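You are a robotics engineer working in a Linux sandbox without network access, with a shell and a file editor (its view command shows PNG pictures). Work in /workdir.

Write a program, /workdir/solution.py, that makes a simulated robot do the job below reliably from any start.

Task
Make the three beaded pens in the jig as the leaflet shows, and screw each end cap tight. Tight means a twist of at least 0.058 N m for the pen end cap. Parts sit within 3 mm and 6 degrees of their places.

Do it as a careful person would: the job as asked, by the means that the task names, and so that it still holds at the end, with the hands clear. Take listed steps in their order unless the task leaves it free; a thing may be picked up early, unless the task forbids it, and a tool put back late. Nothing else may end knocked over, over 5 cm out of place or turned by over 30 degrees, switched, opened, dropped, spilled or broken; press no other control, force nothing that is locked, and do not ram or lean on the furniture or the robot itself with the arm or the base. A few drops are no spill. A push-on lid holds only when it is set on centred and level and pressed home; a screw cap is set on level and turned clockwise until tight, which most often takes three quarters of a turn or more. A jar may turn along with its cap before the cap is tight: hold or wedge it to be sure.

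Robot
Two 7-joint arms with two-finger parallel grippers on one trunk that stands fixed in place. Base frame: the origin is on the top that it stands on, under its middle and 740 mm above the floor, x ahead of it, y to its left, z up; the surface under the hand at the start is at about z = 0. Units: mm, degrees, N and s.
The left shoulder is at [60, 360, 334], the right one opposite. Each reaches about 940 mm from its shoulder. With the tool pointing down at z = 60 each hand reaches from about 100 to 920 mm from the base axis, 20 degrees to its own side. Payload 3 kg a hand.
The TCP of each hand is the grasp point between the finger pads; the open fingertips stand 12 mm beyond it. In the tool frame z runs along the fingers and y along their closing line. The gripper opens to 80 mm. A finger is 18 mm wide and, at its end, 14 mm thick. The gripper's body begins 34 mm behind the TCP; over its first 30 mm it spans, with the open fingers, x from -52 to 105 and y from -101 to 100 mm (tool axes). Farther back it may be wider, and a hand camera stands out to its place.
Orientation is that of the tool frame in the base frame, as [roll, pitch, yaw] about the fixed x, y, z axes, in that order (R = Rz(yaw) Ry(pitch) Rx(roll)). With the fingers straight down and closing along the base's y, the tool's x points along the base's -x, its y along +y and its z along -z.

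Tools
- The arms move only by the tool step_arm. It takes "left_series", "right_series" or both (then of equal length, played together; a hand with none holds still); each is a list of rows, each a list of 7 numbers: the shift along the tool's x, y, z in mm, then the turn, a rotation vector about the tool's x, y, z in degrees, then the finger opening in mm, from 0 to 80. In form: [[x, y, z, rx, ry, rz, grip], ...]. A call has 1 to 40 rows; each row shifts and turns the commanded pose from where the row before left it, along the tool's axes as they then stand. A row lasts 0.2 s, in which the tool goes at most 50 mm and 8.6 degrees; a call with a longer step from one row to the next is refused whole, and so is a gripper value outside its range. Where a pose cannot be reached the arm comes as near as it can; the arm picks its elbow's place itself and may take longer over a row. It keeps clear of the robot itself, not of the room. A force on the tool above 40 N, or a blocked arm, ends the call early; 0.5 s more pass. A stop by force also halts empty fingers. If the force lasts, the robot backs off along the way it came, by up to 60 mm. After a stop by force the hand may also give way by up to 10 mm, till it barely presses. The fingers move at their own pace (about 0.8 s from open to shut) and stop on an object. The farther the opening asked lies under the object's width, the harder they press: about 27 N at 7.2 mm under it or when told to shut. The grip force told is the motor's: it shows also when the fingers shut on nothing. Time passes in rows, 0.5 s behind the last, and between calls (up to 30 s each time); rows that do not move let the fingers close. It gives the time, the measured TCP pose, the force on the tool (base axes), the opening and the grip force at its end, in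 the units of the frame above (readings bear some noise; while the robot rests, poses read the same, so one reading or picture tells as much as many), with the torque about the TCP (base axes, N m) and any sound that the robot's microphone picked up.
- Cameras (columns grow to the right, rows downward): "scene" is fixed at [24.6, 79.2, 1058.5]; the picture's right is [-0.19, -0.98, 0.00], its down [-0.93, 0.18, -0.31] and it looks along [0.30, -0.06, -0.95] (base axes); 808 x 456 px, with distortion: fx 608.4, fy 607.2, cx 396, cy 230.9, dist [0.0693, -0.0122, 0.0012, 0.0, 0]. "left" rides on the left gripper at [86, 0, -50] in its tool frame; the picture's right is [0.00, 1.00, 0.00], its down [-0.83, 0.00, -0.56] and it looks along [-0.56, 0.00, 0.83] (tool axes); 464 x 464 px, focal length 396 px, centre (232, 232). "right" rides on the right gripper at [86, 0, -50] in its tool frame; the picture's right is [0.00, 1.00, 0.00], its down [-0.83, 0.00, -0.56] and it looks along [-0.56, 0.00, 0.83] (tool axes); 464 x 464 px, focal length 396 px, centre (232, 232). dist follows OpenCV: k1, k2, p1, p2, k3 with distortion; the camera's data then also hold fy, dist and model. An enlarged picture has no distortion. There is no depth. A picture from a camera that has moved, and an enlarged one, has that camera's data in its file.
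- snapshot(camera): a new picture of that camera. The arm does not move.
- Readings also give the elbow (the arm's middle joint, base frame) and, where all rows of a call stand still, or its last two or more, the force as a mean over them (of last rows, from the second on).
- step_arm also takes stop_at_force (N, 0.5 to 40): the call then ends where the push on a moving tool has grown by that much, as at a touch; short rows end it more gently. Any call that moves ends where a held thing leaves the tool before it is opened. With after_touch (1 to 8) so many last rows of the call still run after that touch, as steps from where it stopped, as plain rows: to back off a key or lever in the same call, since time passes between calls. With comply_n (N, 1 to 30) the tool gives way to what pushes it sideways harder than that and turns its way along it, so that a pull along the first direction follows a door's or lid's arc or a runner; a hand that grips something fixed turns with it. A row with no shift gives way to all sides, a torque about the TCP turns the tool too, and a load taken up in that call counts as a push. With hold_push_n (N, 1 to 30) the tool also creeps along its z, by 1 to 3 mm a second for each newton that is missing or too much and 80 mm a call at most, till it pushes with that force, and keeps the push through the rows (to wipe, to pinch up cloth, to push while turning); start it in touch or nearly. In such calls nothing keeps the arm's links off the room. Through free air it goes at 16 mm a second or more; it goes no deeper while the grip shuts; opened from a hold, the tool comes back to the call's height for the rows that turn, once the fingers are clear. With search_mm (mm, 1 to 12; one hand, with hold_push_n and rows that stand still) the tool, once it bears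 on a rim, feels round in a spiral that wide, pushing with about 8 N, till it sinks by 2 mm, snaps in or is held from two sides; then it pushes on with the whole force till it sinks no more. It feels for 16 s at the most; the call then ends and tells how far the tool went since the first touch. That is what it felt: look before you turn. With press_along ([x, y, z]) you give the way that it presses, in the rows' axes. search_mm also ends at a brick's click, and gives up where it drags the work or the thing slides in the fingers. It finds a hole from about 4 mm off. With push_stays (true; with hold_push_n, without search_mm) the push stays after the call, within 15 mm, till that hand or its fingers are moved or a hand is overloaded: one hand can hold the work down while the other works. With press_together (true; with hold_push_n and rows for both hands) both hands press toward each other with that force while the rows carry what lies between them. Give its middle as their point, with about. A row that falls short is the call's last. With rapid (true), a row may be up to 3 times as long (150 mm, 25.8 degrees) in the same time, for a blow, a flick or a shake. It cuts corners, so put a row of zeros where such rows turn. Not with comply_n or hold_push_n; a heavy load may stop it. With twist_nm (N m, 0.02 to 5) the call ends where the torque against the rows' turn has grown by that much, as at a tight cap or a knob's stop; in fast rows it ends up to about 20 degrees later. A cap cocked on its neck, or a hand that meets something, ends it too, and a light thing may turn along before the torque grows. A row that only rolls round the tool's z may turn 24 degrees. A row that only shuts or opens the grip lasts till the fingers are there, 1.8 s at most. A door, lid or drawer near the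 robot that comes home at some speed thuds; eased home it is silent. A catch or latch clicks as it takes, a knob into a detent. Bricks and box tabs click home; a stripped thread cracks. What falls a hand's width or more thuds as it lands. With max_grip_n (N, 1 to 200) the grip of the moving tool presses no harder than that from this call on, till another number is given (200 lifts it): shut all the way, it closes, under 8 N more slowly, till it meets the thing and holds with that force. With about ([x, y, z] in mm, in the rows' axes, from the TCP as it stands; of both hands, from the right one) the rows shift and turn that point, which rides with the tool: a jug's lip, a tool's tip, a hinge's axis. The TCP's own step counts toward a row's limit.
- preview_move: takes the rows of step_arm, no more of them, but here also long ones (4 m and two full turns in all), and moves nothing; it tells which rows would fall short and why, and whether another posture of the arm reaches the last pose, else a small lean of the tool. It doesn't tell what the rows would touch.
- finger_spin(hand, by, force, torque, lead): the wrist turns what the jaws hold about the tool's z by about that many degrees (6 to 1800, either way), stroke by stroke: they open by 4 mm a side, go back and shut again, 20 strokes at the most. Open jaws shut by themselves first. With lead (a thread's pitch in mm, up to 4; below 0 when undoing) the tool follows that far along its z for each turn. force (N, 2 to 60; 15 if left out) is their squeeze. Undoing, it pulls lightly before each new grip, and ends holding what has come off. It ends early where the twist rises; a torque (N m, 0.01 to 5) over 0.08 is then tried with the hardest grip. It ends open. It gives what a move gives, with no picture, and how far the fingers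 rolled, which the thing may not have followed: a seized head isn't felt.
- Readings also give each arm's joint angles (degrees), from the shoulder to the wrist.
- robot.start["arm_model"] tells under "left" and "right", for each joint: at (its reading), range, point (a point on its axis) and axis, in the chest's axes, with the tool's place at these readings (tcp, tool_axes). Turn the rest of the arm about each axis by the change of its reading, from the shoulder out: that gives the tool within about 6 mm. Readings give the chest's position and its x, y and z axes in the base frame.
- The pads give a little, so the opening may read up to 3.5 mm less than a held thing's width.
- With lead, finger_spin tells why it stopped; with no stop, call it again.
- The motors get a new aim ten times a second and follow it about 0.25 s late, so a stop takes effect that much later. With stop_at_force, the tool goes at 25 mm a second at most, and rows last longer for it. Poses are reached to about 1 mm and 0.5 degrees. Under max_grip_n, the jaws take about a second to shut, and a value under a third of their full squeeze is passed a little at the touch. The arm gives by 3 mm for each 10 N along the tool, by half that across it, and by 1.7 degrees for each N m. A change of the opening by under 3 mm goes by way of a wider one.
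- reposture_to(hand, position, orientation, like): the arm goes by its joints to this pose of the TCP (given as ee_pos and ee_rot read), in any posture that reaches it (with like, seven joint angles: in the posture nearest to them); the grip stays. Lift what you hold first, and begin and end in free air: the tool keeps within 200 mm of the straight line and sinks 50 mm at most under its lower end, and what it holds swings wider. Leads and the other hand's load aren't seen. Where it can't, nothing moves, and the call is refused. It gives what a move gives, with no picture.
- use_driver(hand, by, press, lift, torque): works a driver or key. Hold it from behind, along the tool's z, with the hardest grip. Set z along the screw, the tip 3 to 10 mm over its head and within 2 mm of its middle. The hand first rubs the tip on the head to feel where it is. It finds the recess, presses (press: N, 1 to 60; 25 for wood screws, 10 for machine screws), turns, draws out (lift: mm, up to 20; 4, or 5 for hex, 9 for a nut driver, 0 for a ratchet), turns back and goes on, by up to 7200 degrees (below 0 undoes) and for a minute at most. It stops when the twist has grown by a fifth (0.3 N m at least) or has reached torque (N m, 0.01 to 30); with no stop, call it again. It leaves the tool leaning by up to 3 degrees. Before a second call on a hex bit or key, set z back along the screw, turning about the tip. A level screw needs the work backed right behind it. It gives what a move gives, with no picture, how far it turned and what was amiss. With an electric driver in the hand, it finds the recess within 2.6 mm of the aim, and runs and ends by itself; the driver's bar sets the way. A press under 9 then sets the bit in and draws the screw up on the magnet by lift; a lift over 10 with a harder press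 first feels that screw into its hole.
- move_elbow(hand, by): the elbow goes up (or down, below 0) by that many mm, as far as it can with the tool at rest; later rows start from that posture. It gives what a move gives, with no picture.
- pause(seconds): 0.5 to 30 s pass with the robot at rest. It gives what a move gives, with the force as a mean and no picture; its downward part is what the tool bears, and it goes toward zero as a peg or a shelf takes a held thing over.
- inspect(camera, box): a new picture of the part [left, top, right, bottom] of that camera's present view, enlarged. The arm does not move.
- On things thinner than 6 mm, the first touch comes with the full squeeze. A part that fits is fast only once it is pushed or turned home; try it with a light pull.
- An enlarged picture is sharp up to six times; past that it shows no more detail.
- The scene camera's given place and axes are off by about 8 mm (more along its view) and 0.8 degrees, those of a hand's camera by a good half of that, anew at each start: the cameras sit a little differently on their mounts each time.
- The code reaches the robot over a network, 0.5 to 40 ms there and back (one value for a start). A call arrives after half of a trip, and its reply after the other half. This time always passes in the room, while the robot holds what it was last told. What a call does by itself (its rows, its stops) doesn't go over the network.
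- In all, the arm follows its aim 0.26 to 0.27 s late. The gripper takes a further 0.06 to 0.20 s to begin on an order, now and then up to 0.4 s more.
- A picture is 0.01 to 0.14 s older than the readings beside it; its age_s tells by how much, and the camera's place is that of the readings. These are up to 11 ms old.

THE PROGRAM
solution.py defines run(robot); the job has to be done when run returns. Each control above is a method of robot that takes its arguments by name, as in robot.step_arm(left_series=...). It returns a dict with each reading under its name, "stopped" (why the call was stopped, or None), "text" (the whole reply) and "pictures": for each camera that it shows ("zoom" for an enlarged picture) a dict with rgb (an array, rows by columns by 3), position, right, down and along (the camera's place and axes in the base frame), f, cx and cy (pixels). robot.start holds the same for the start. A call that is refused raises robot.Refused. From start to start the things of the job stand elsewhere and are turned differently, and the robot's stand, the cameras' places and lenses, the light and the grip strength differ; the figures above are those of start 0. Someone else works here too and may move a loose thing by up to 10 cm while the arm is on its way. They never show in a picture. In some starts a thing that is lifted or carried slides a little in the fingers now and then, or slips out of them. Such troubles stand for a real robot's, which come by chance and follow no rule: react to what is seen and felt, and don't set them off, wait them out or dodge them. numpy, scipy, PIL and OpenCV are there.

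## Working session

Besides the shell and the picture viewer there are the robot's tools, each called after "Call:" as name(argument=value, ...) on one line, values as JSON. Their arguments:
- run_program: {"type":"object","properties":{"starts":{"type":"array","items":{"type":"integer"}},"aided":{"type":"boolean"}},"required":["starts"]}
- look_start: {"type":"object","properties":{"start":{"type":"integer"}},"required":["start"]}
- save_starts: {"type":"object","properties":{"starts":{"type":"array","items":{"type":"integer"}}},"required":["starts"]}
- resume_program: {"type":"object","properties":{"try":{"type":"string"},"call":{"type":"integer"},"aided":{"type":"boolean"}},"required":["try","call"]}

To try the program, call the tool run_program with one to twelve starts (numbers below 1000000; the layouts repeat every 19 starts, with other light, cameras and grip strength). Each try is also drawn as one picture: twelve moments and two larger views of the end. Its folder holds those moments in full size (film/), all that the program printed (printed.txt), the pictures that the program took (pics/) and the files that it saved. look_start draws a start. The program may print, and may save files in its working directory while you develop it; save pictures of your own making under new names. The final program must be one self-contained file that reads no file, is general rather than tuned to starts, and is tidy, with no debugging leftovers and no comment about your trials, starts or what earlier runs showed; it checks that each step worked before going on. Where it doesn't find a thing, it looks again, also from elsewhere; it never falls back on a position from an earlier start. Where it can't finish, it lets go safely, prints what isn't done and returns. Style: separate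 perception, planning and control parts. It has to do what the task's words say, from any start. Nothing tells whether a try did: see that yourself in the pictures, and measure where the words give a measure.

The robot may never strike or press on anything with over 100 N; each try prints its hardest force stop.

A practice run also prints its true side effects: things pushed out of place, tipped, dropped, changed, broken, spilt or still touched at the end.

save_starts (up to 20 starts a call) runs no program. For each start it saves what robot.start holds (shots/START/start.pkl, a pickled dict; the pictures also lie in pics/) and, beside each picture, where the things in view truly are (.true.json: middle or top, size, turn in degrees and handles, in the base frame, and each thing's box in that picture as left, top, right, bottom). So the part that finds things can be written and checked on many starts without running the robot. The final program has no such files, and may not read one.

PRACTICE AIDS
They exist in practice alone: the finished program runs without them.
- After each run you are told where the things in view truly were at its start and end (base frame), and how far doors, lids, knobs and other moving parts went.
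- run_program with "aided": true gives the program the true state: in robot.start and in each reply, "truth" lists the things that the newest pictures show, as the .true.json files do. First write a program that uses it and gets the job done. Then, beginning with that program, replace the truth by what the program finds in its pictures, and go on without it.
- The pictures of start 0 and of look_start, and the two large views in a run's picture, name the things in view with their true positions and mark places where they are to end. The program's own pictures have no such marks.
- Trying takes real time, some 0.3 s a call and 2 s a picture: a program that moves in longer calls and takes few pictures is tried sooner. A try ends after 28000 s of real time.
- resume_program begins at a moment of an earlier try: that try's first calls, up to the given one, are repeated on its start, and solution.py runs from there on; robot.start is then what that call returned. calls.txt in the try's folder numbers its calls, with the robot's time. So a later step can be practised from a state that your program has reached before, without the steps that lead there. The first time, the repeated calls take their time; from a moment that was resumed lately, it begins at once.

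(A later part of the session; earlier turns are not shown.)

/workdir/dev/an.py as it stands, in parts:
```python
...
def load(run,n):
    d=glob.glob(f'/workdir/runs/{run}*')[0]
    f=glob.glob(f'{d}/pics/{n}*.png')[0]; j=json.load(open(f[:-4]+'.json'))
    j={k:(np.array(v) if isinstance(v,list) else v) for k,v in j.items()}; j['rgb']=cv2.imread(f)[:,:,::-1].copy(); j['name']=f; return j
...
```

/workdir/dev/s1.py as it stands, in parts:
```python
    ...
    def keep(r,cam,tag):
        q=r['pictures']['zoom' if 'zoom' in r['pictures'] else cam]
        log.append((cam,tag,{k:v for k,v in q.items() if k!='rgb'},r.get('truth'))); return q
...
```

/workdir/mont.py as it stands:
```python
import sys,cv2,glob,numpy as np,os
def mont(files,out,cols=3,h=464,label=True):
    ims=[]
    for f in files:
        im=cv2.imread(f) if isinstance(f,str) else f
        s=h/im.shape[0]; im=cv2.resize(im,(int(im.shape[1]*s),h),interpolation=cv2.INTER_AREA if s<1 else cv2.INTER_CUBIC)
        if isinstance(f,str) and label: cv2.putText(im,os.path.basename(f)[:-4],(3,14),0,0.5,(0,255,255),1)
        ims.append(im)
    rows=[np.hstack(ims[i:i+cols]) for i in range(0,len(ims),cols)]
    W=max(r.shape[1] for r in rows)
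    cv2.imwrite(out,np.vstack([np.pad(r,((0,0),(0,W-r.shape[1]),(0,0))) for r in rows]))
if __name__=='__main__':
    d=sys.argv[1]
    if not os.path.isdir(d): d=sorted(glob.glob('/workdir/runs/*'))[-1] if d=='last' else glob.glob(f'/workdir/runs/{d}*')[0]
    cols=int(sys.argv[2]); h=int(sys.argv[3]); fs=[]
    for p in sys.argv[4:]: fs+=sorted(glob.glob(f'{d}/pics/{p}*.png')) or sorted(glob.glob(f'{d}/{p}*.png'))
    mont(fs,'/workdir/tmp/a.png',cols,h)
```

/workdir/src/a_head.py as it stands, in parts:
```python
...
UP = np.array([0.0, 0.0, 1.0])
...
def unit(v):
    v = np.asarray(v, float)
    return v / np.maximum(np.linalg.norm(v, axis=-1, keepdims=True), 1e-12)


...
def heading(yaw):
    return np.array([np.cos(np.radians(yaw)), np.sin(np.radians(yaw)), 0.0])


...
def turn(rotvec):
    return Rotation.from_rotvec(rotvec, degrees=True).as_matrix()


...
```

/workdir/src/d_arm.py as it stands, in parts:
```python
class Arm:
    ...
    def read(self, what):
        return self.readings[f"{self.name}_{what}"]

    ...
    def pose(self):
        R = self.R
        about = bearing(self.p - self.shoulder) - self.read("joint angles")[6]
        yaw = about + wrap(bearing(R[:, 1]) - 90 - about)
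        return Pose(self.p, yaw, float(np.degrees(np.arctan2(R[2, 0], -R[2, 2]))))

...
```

View /workdir/tmp/a.png

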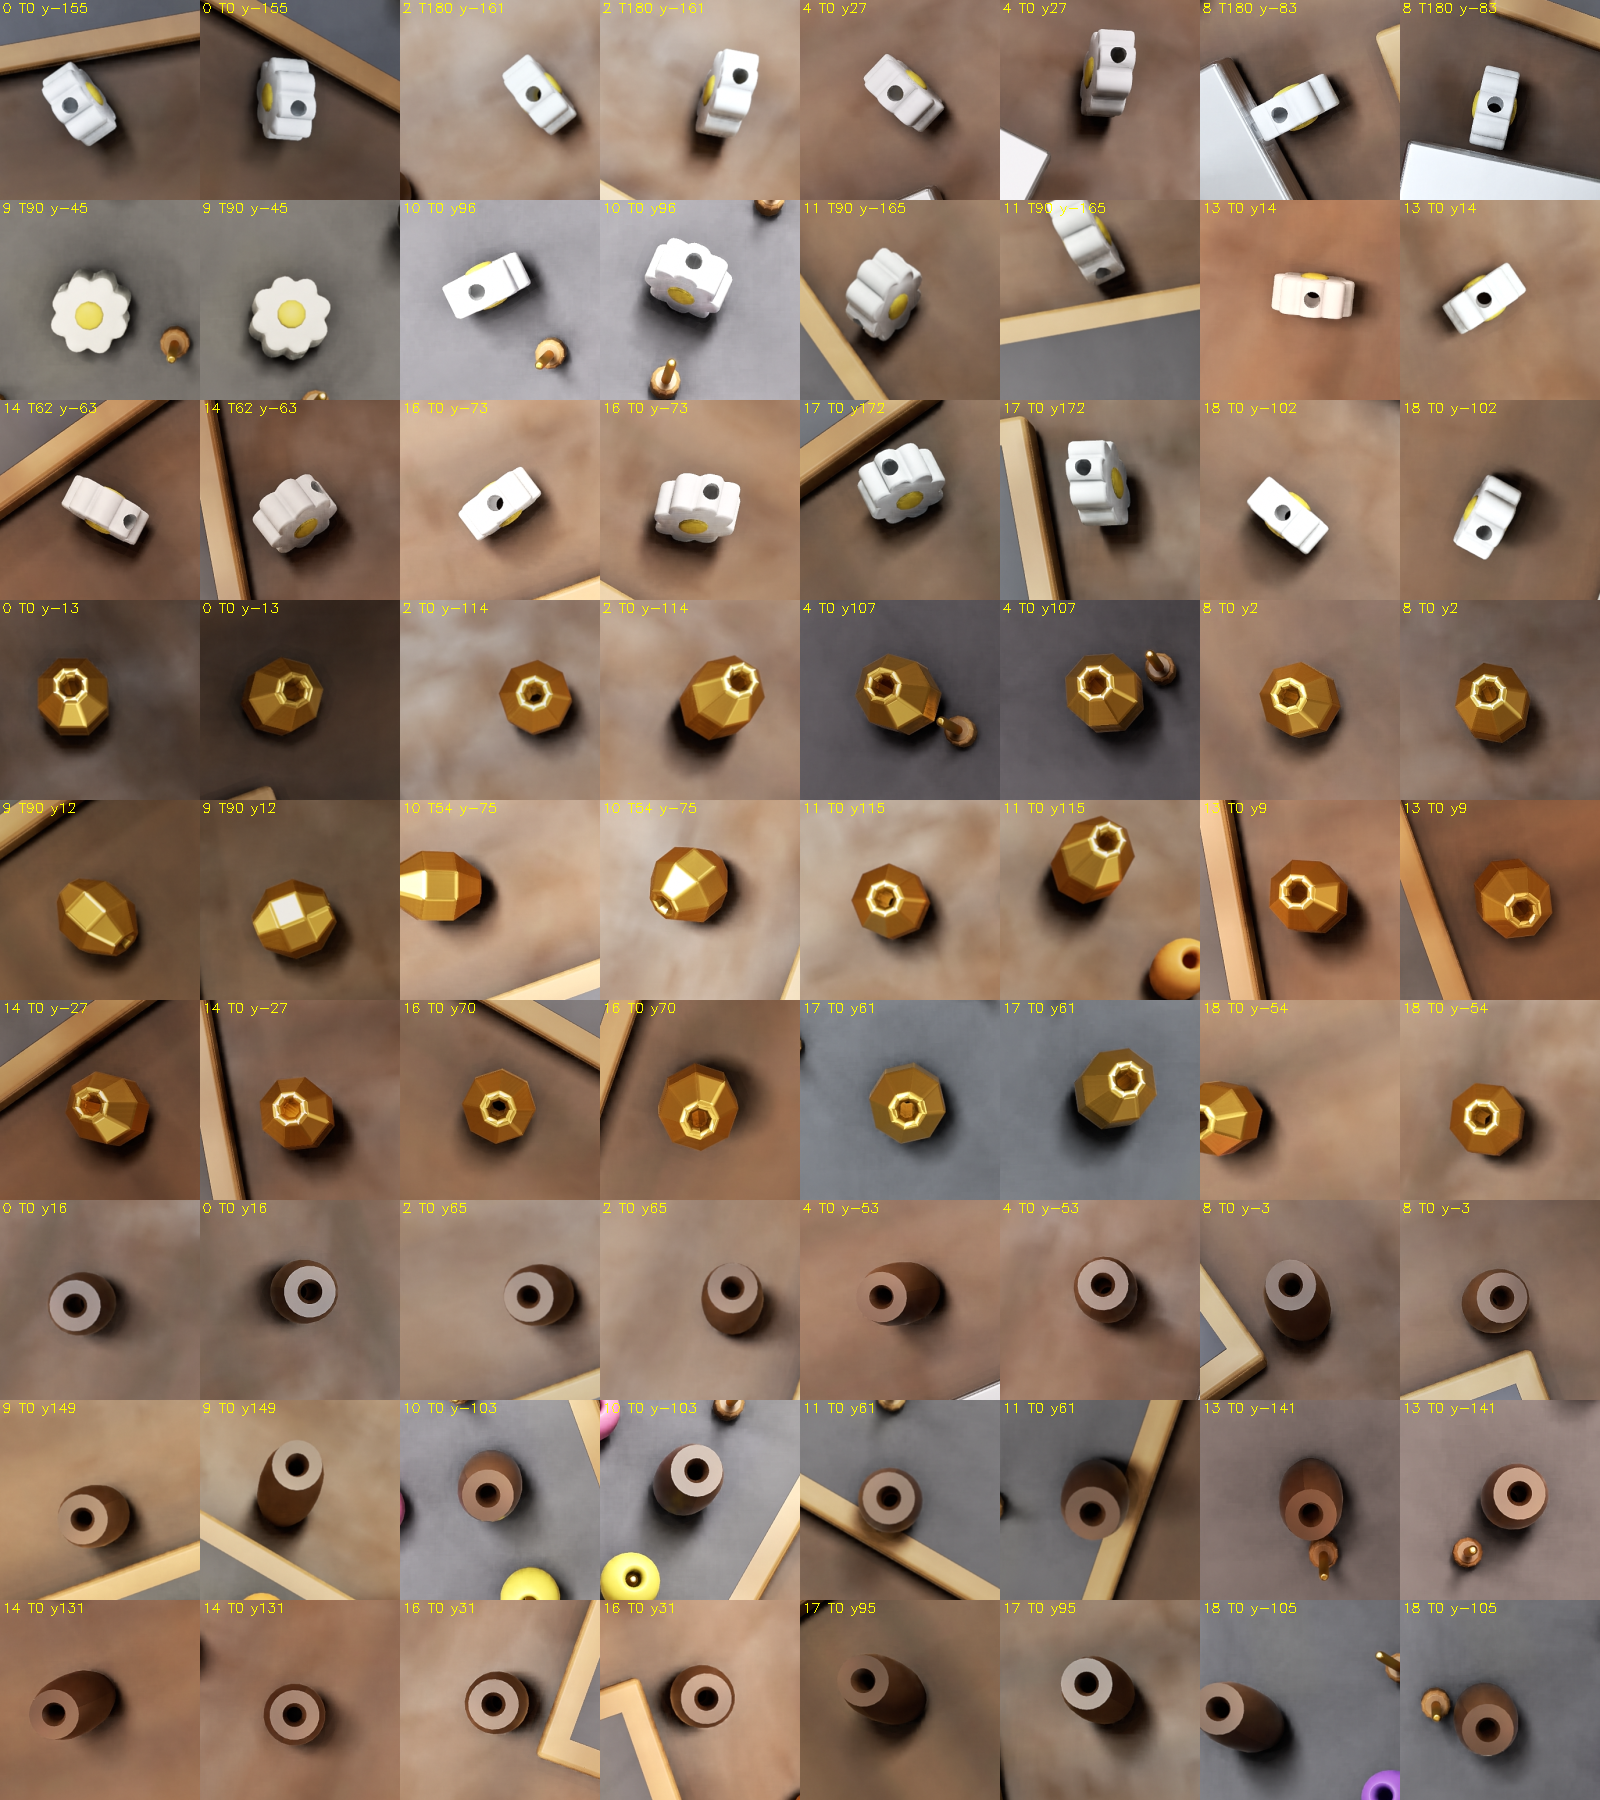

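View /workdir/tmp/b.png

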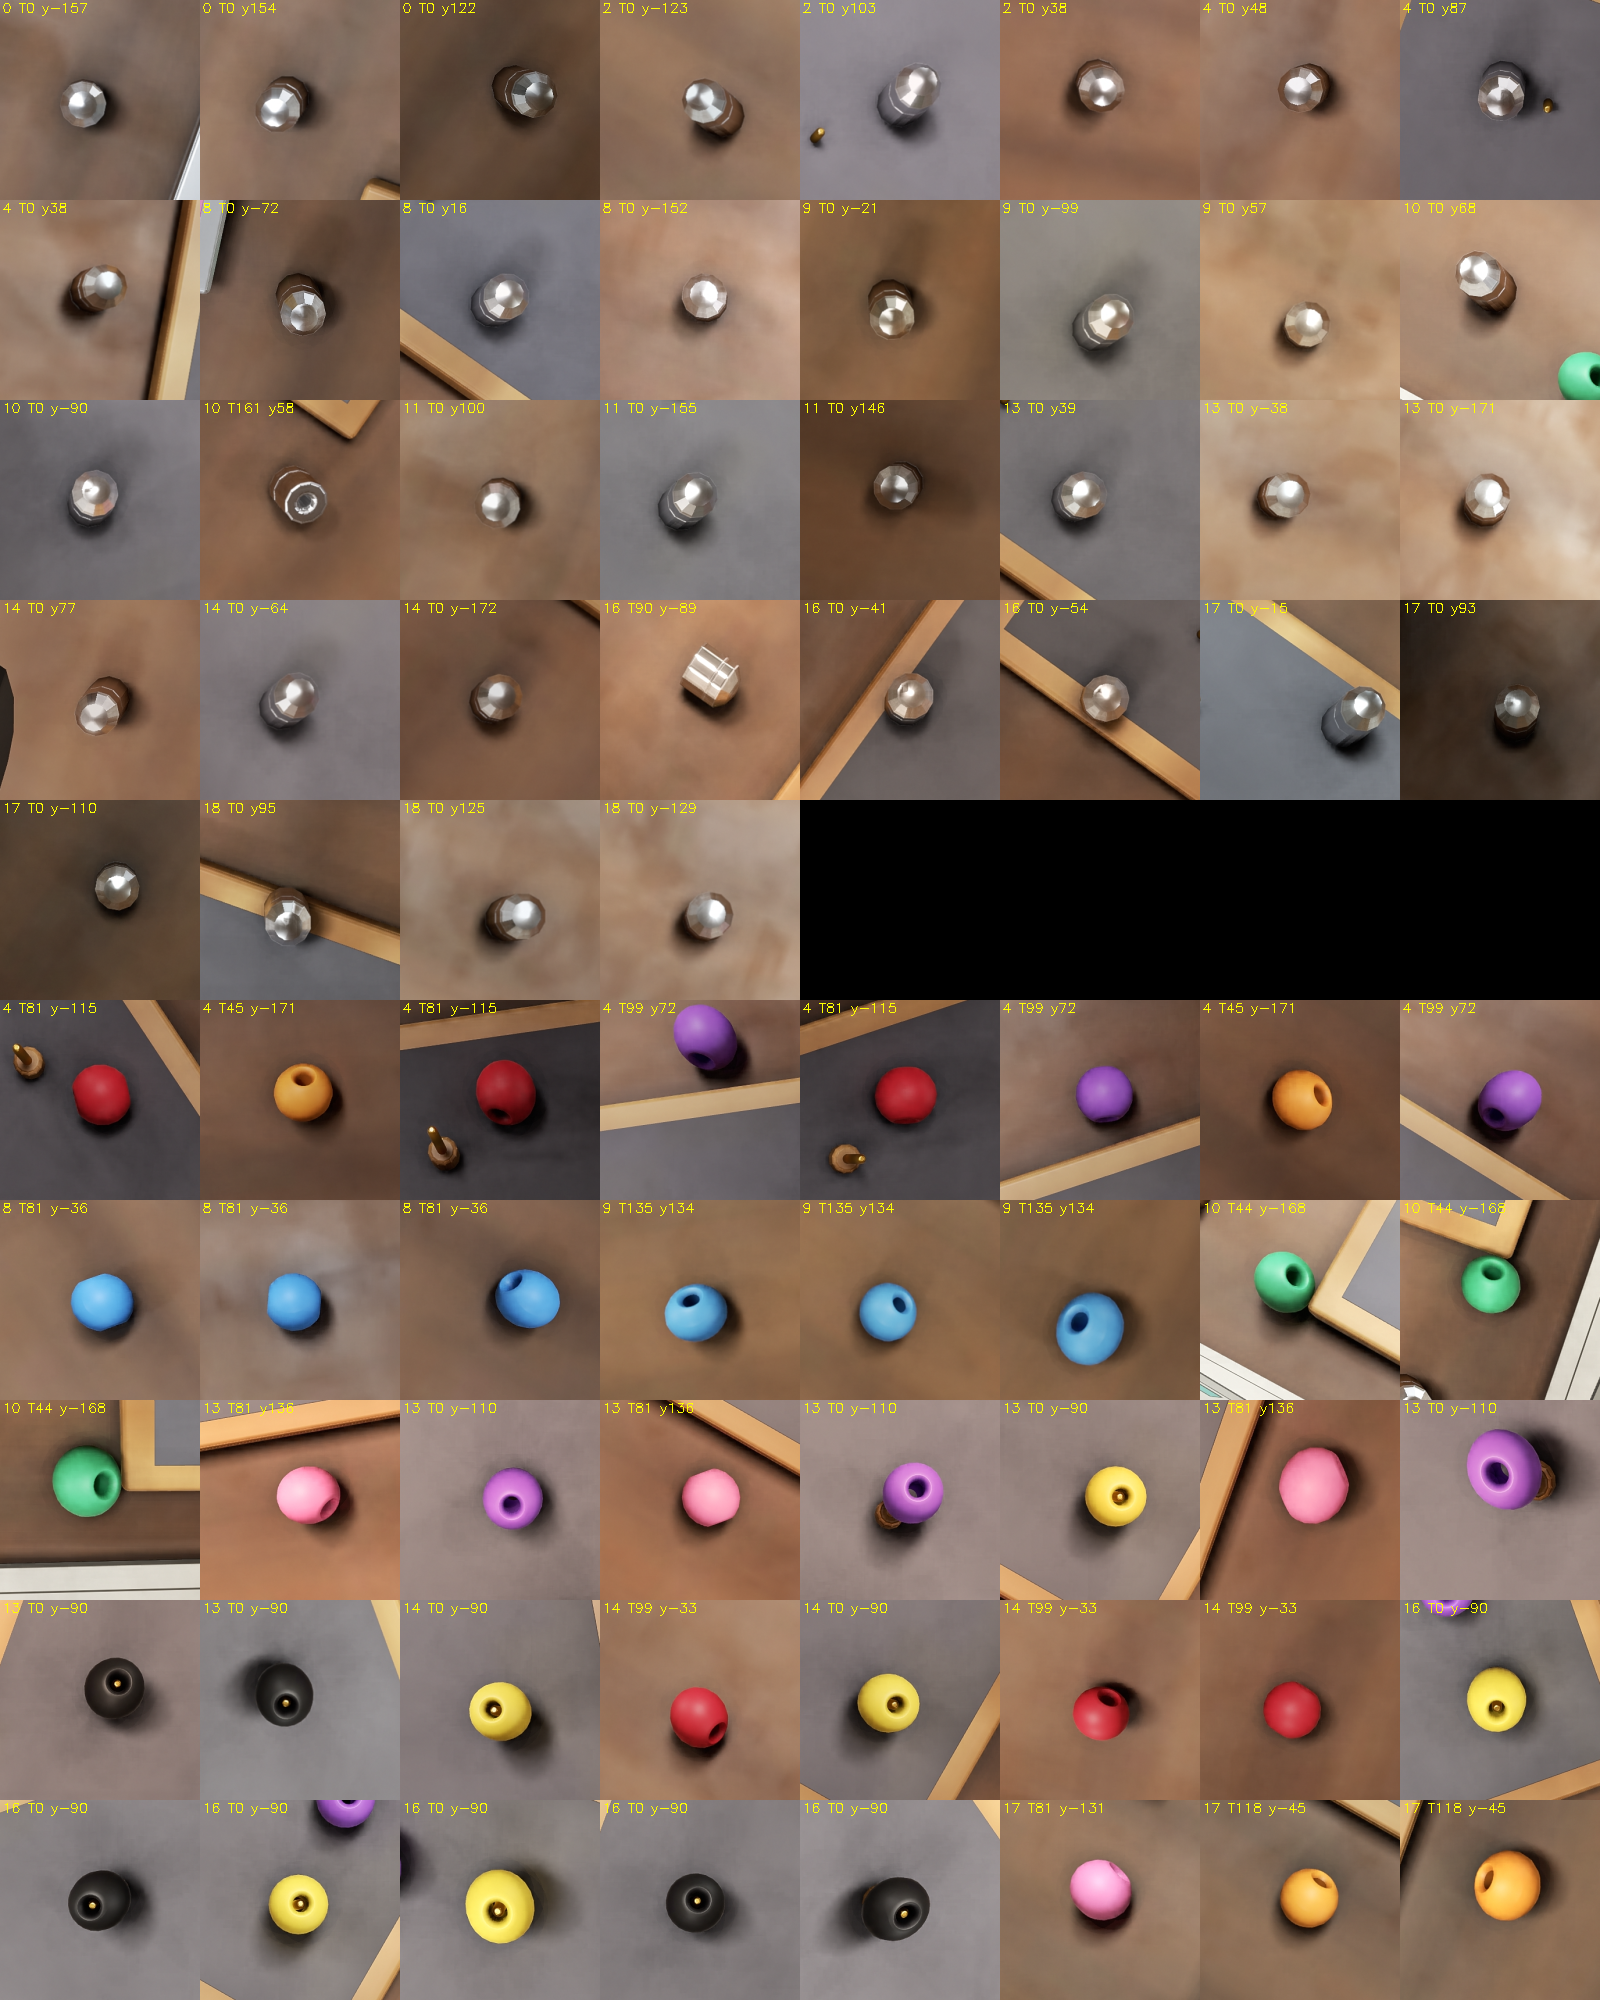

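```bash
cd /workdir && cat > src/b1_camera.py <<'E'


# ======================================================================================
# Perception: cameras
# ======================================================================================

class Camera:
    """A hand camera and how far it sits off its nominal mount (shift, turn; own axes)."""

    def __init__(self):
        self.error = np.zeros(6)


class View:
    """One picture together with its camera's pose."""

    def __init__(self, picture, camera, opening):
        self.rgb, self.camera, self.opening = np.asarray(picture["rgb"], np.uint8), camera, opening
        self.f, self.centre = float(picture["f"]), np.array([picture["cx"], picture["cy"]]) - 0.5
        u, _, vt = np.linalg.svd(np.column_stack([picture["right"], picture["down"], picture["along"]]))
        self.nominal = np.array(picture["position"], float), u @ vt
        self.place()

    def place(self):
        position, axes = self.nominal
        self.eye, self.axes = position + axes @ self.camera.error[:3], axes @ turn(self.camera.error[3:])

    def depth(self, points):
        return (np.asarray(points, float) - self.eye) @ self.axes[:, 2]

    def project(self, points):
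        local = (np.asarray(points, float) - self.eye) @ self.axes
        return self.centre + self.f * local[..., :2] / np.maximum(local[..., 2:], 1.0)

    def rays(self, pixels):
        flat = (np.asarray(pixels, float) - self.centre) / self.f
        return unit(np.concatenate([flat, np.ones_like(flat[..., :1])], -1) @ self.axes.T)

    def on_level(self, pixels, z):
        rays = self.rays(pixels)
        return self.eye + rays * ((z - self.eye[2]) / np.minimum(rays[..., 2:], -1e-3))

    def free_of_fingers(self, pixels):
        """Whether these pixels lie in the picture and cannot be covered by a finger."""
        pixels = np.asarray(pixels, float)
        flat = (pixels - self.centre) / self.f
        inside = ((pixels >= 2) & (pixels <= np.array(self.rgb.shape[1::-1]) - 3)).all(-1)
        return inside & ((flat[..., 1] < 0.24) | (np.abs(flat[..., 0]) < (self.opening / 2 - 8) / 105))


def match_features(views):
    """Pairs of views with the pixels at which both show the same spots."""
    sift, found = cv2.SIFT_create(900, contrastThreshold=0.015, enable_precise_upscale=True), []
    for view in views:
        rows, columns = np.indices(view.rgb.shape[:2])
        mask = view.free_of_fingers(np.dstack([columns, rows])).astype(np.uint8)
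        points, descriptors = sift.detectAndCompute(cv2.cvtColor(view.rgb, cv2.COLOR_RGB2GRAY), mask)
        found.append((np.array([point.pt for point in points]), descriptors))
    pairs = []
    for i, (points_i, descriptors_i) in enumerate(found):
        for j, (points_j, descriptors_j) in enumerate(found[:i]):
            if min(len(points_i), len(points_j)) < 8 or np.linalg.norm(views[i].eye - views[j].eye) < 40:
                continue
            good = np.array([(a.queryIdx, a.trainIdx) for a, b in cv2.BFMatcher().knnMatch(descriptors_i, descriptors_j, k=2)
                             if a.distance < 0.75 * b.distance])
            if len(good) >= 6:
                pairs.append((views[i], views[j], points_i[good[:, 0]], points_j[good[:, 1]]))
    return pairs


def epipolar_errors(a, b, pixels_a, pixels_b):
    base, rays_b = unit(b.eye - a.eye), b.rays(pixels_b)
    normal_a, normal_b = np.cross(base, a.rays(pixels_a)), np.cross(base, rays_b)
    return a.f * (normal_a * rays_b).sum(1) / np.sqrt((normal_a ** 2 + normal_b ** 2).sum(1))


def triangulate(a, b, pixels_a, pixels_b):
    rays_a, rays_b = a.rays(pixels_a), b.rays(pixels_b)
    across = np.cross(rays_a, rays_b)
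    reach = (np.cross(b.eye - a.eye, rays_b) * across).sum(1) / np.maximum((across ** 2).sum(1), 1e-9)
    return a.eye + rays_a * reach[:, None]


def calibrate(cameras, views):
    """Finds the cameras' mount errors from spots seen in several views. Returns those
    spots in space, and how uncertain the cameras' places remain (mm)."""
    pairs = match_features(views)
    spread = np.tile([12.0, 12.0, 12.0, 1.0, 1.0, 1.0], len(cameras))

    def errors(x):
        for camera, error in zip(cameras, x.reshape(-1, 6)):
            camera.error = error
        for view in views:
            view.place()
        return [epipolar_errors(*pair) for pair in pairs]

    x = np.concatenate([camera.error for camera in cameras])
    for scale in (5.0, 2.0, 0.8, 0.4, 0.25):
        kept = [np.abs(error) < 4 * scale for error in errors(x)]
        pairs = [(a, b, pa[keep], pb[keep]) for (a, b, pa, pb), keep in zip(pairs, kept) if keep.sum() >= 5]
        fit = optimize.least_squares(lambda x: np.concatenate([*errors(x), 0.25 * x / spread]), x, loss="cauchy", f_scale=scale)
        x = fit.x
    errors(x)
    doubt = 0.25 * np.sqrt(np.diag(np.linalg.inv(fit.jac.T @ fit.jac))).reshape(-1, 6)[:, :3].max()
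    return np.vstack([np.zeros((0, 3))] + [triangulate(*pair) for pair in pairs]), doubt
E
cat > dev/cal.py <<'E'
import sys,time; sys.path.insert(0,'/workdir')
from dev.ds import *
exec(open('src/a_head.py').read()+open('src/b1_camera.py').read())
out={}
for n in STARTS:
    D=ds(n); cams={'left':Camera(),'right':Camera()}
    V=[View(pic(e),cams[e['cam']],80) for e in D if e['tag'][0]=='view']
    t=time.time(); P,doubt=calibrate(list(cams.values()),V)
    tb=P[(abs(P[:,2])<4)]
    print(n,'%.1fs'%(time.time()-t),len(P),'%.2f'%doubt,cams['left'].error,cams['right'].error,'table',len(tb),np.median(tb[:,2]).round(2))
    out[n]=({h:c.error for h,c in cams.items()},P)
pickle.dump(out,open('tmp/cal.pkl','wb'))
E
python3 dev/cal.py
```

```text
0 9.1s 798 0.25 [ 6.31  0.74  3.45  0.02 -0.07  0.38] [ 0.33  2.55  7.59 -0.16  0.06  0.14] table 66 0.25
2 10.5s 1132 0.21 [-7.31  1.11 -7.14 -0.14 -0.26  0.22] [-4.22  5.44  1.7   0.1   0.45 -0.6 ] table 58 0.97
4 8.3s 937 0.23 [-2.13  1.53  0.56  0.03  0.38 -0.24] [-2.23  3.59 -1.94 -0.1   0.18  0.09] table 87 0.56
8 8.8s 998 0.20 [ 1.93 -0.51  0.91  0.05 -0.21  0.18] [-0.17  3.04 -3.37  0.25 -0.22  0.15] table 94 0.64
9 10.4s 1321 0.23 [ 4.44 -3.64 -2.66  0.14 -0.24 -0.17] [-2.42 -1.64  1.65  0.71  0.04  0.38] table 48 -0.93
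10 9.1s 806 0.21 [ 0.95  2.71  1.2  -0.36  0.34  0.1 ] [-0.61  1.73 -3.23 -0.14  0.19  0.32] table 93 0.42
11 9.3s 1108 0.19 [-0.34  1.15  2.78  0.09  0.32  0.15] [ 2.23  1.82 -6.61 -0.31 -0.13 -0.21] table 58 -0.41
13 10.1s 950 0.21 [-2.74 -1.42  2.89 -0.39  0.03  0.17] [ 4.83  0.04 -2.64 -0.19  0.02  0.05] table 91 -0.44
14 10.0s 953 0.27 [-0.93 -3.32 -5.64 -0.09  0.33  0.11] [-0.37  2.66 -1.98  0.22  0.04  0.18] table 83 0.74
16 10.0s 991 0.28 [ 0.55 -2.89 -2.61 -0.25  0.1  -0.05] [-1.75  2.82 -1.62  0.2   0.11 -0.85] table 92 0.28
17 11.5s 1053 0.23 [-0.8   0.66  7.16 -0.12 -0.04 -0.23] [ -3.57   2.68 -13.17   0.1   -0.1   -0.14] table 106 0.26
18 10.7s 1013 0.25 [ 3.13 -4.32  1.43 -0.05  0.07  0.11] [-1.52 -2.98 10.45  0.39 -0.04  0.32] table 72 -0.1
```

```bash
cd /workdir && cat > dev/lib.py <<'E'
import sys,time,glob; sys.path.insert(0,'/workdir')
from dev.ds import *
from mont import mont
exec(''.join(open(f).read() for f in sorted(glob.glob('/workdir/src/[abc]*.py'))))
CAL=pickle.load(open('/workdir/tmp/cal.pkl','rb'))
def cams_of(n):
    c={'left':Camera(),'right':Camera()}
    for h in c: c[h].error=CAL[n][0][h]
    return c
def plane_view(v,c,ex,ey,half=14,s=20,grid=True):
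    a=np.arange(-half,half,1/s); X,Y=np.meshgrid(a,-a)
    uv=v.project(np.array(c)+X[...,None]*np.array(ex)+Y[...,None]*np.array(ey)).astype(np.float32)
    im=cv2.remap(v.rgb,uv[...,0],uv[...,1],cv2.INTER_CUBIC)[:,:,::-1].copy()
    if grid:
        for t in range(-half+1,half):
            k=int((t+half)*s); L=14 if t%5==0 else 6
            cv2.line(im,(k,0),(k,L),(0,255,255)); cv2.line(im,(0,k),(L,k),(0,255,255))
            for u in range(-half+1,half):
                if t%2==0 and u%2==0: cv2.circle(im,(k,int((u+half)*s)),1,(0,0,255) if t and u else (255,0,0),-1)
    return im
def part_views(n,word):
    D=ds(n); c=cams_of(n); out={}
    for e in D:
        if e['tag'][0]=='part' and word in e['tag'][2]: out.setdefault((e['tag'][2],tuple(e['tag'][3])),[]).append(View(pic(e),c[e['cam']],80))
    return out
E
python3 - <<'E'
exec(open('/workdir/dev/lib.py').read())
ims=[]
(k,V),=part_views(9,'daisy').items()
for v in V[:2]: ims.append(plane_view(v,[318,168,18],heading(-45),heading(45)))
(k,V),=part_views(9,'lantern').items()
for v in V[:1]:
    d=unit(np.array(k[1])-v.eye); ex=unit(np.cross(d,UP)); print(d); ims.append(plane_view(v,k[1],heading(12),heading(102)))
for k,V in part_views(16,'cap').items():
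    if k[1][2]==6:
        for v in V[:1]: print(unit(np.array(k[1])-v.eye)); ims.append(plane_view(v,k[1],heading(-89),heading(1)))
(k,V),=part_views(8,'blue').items()
for v in V[1:2]: ims.append(plane_view(v,k[1],heading(-36),heading(54)))
(k,V),=part_views(17,'daisy').items()
for v in V[:1]: ims.append(plane_view(v,np.array(k[1])+5*heading(172+90)*np.sign((v.eye-k[1])@heading(172+90)),heading(172),UP))
mont(ims,'tmp/a.png',3,560)
E
```

```text
[ 0.18 -0.31 -0.93]
[-0.13  0.46 -0.88]
```

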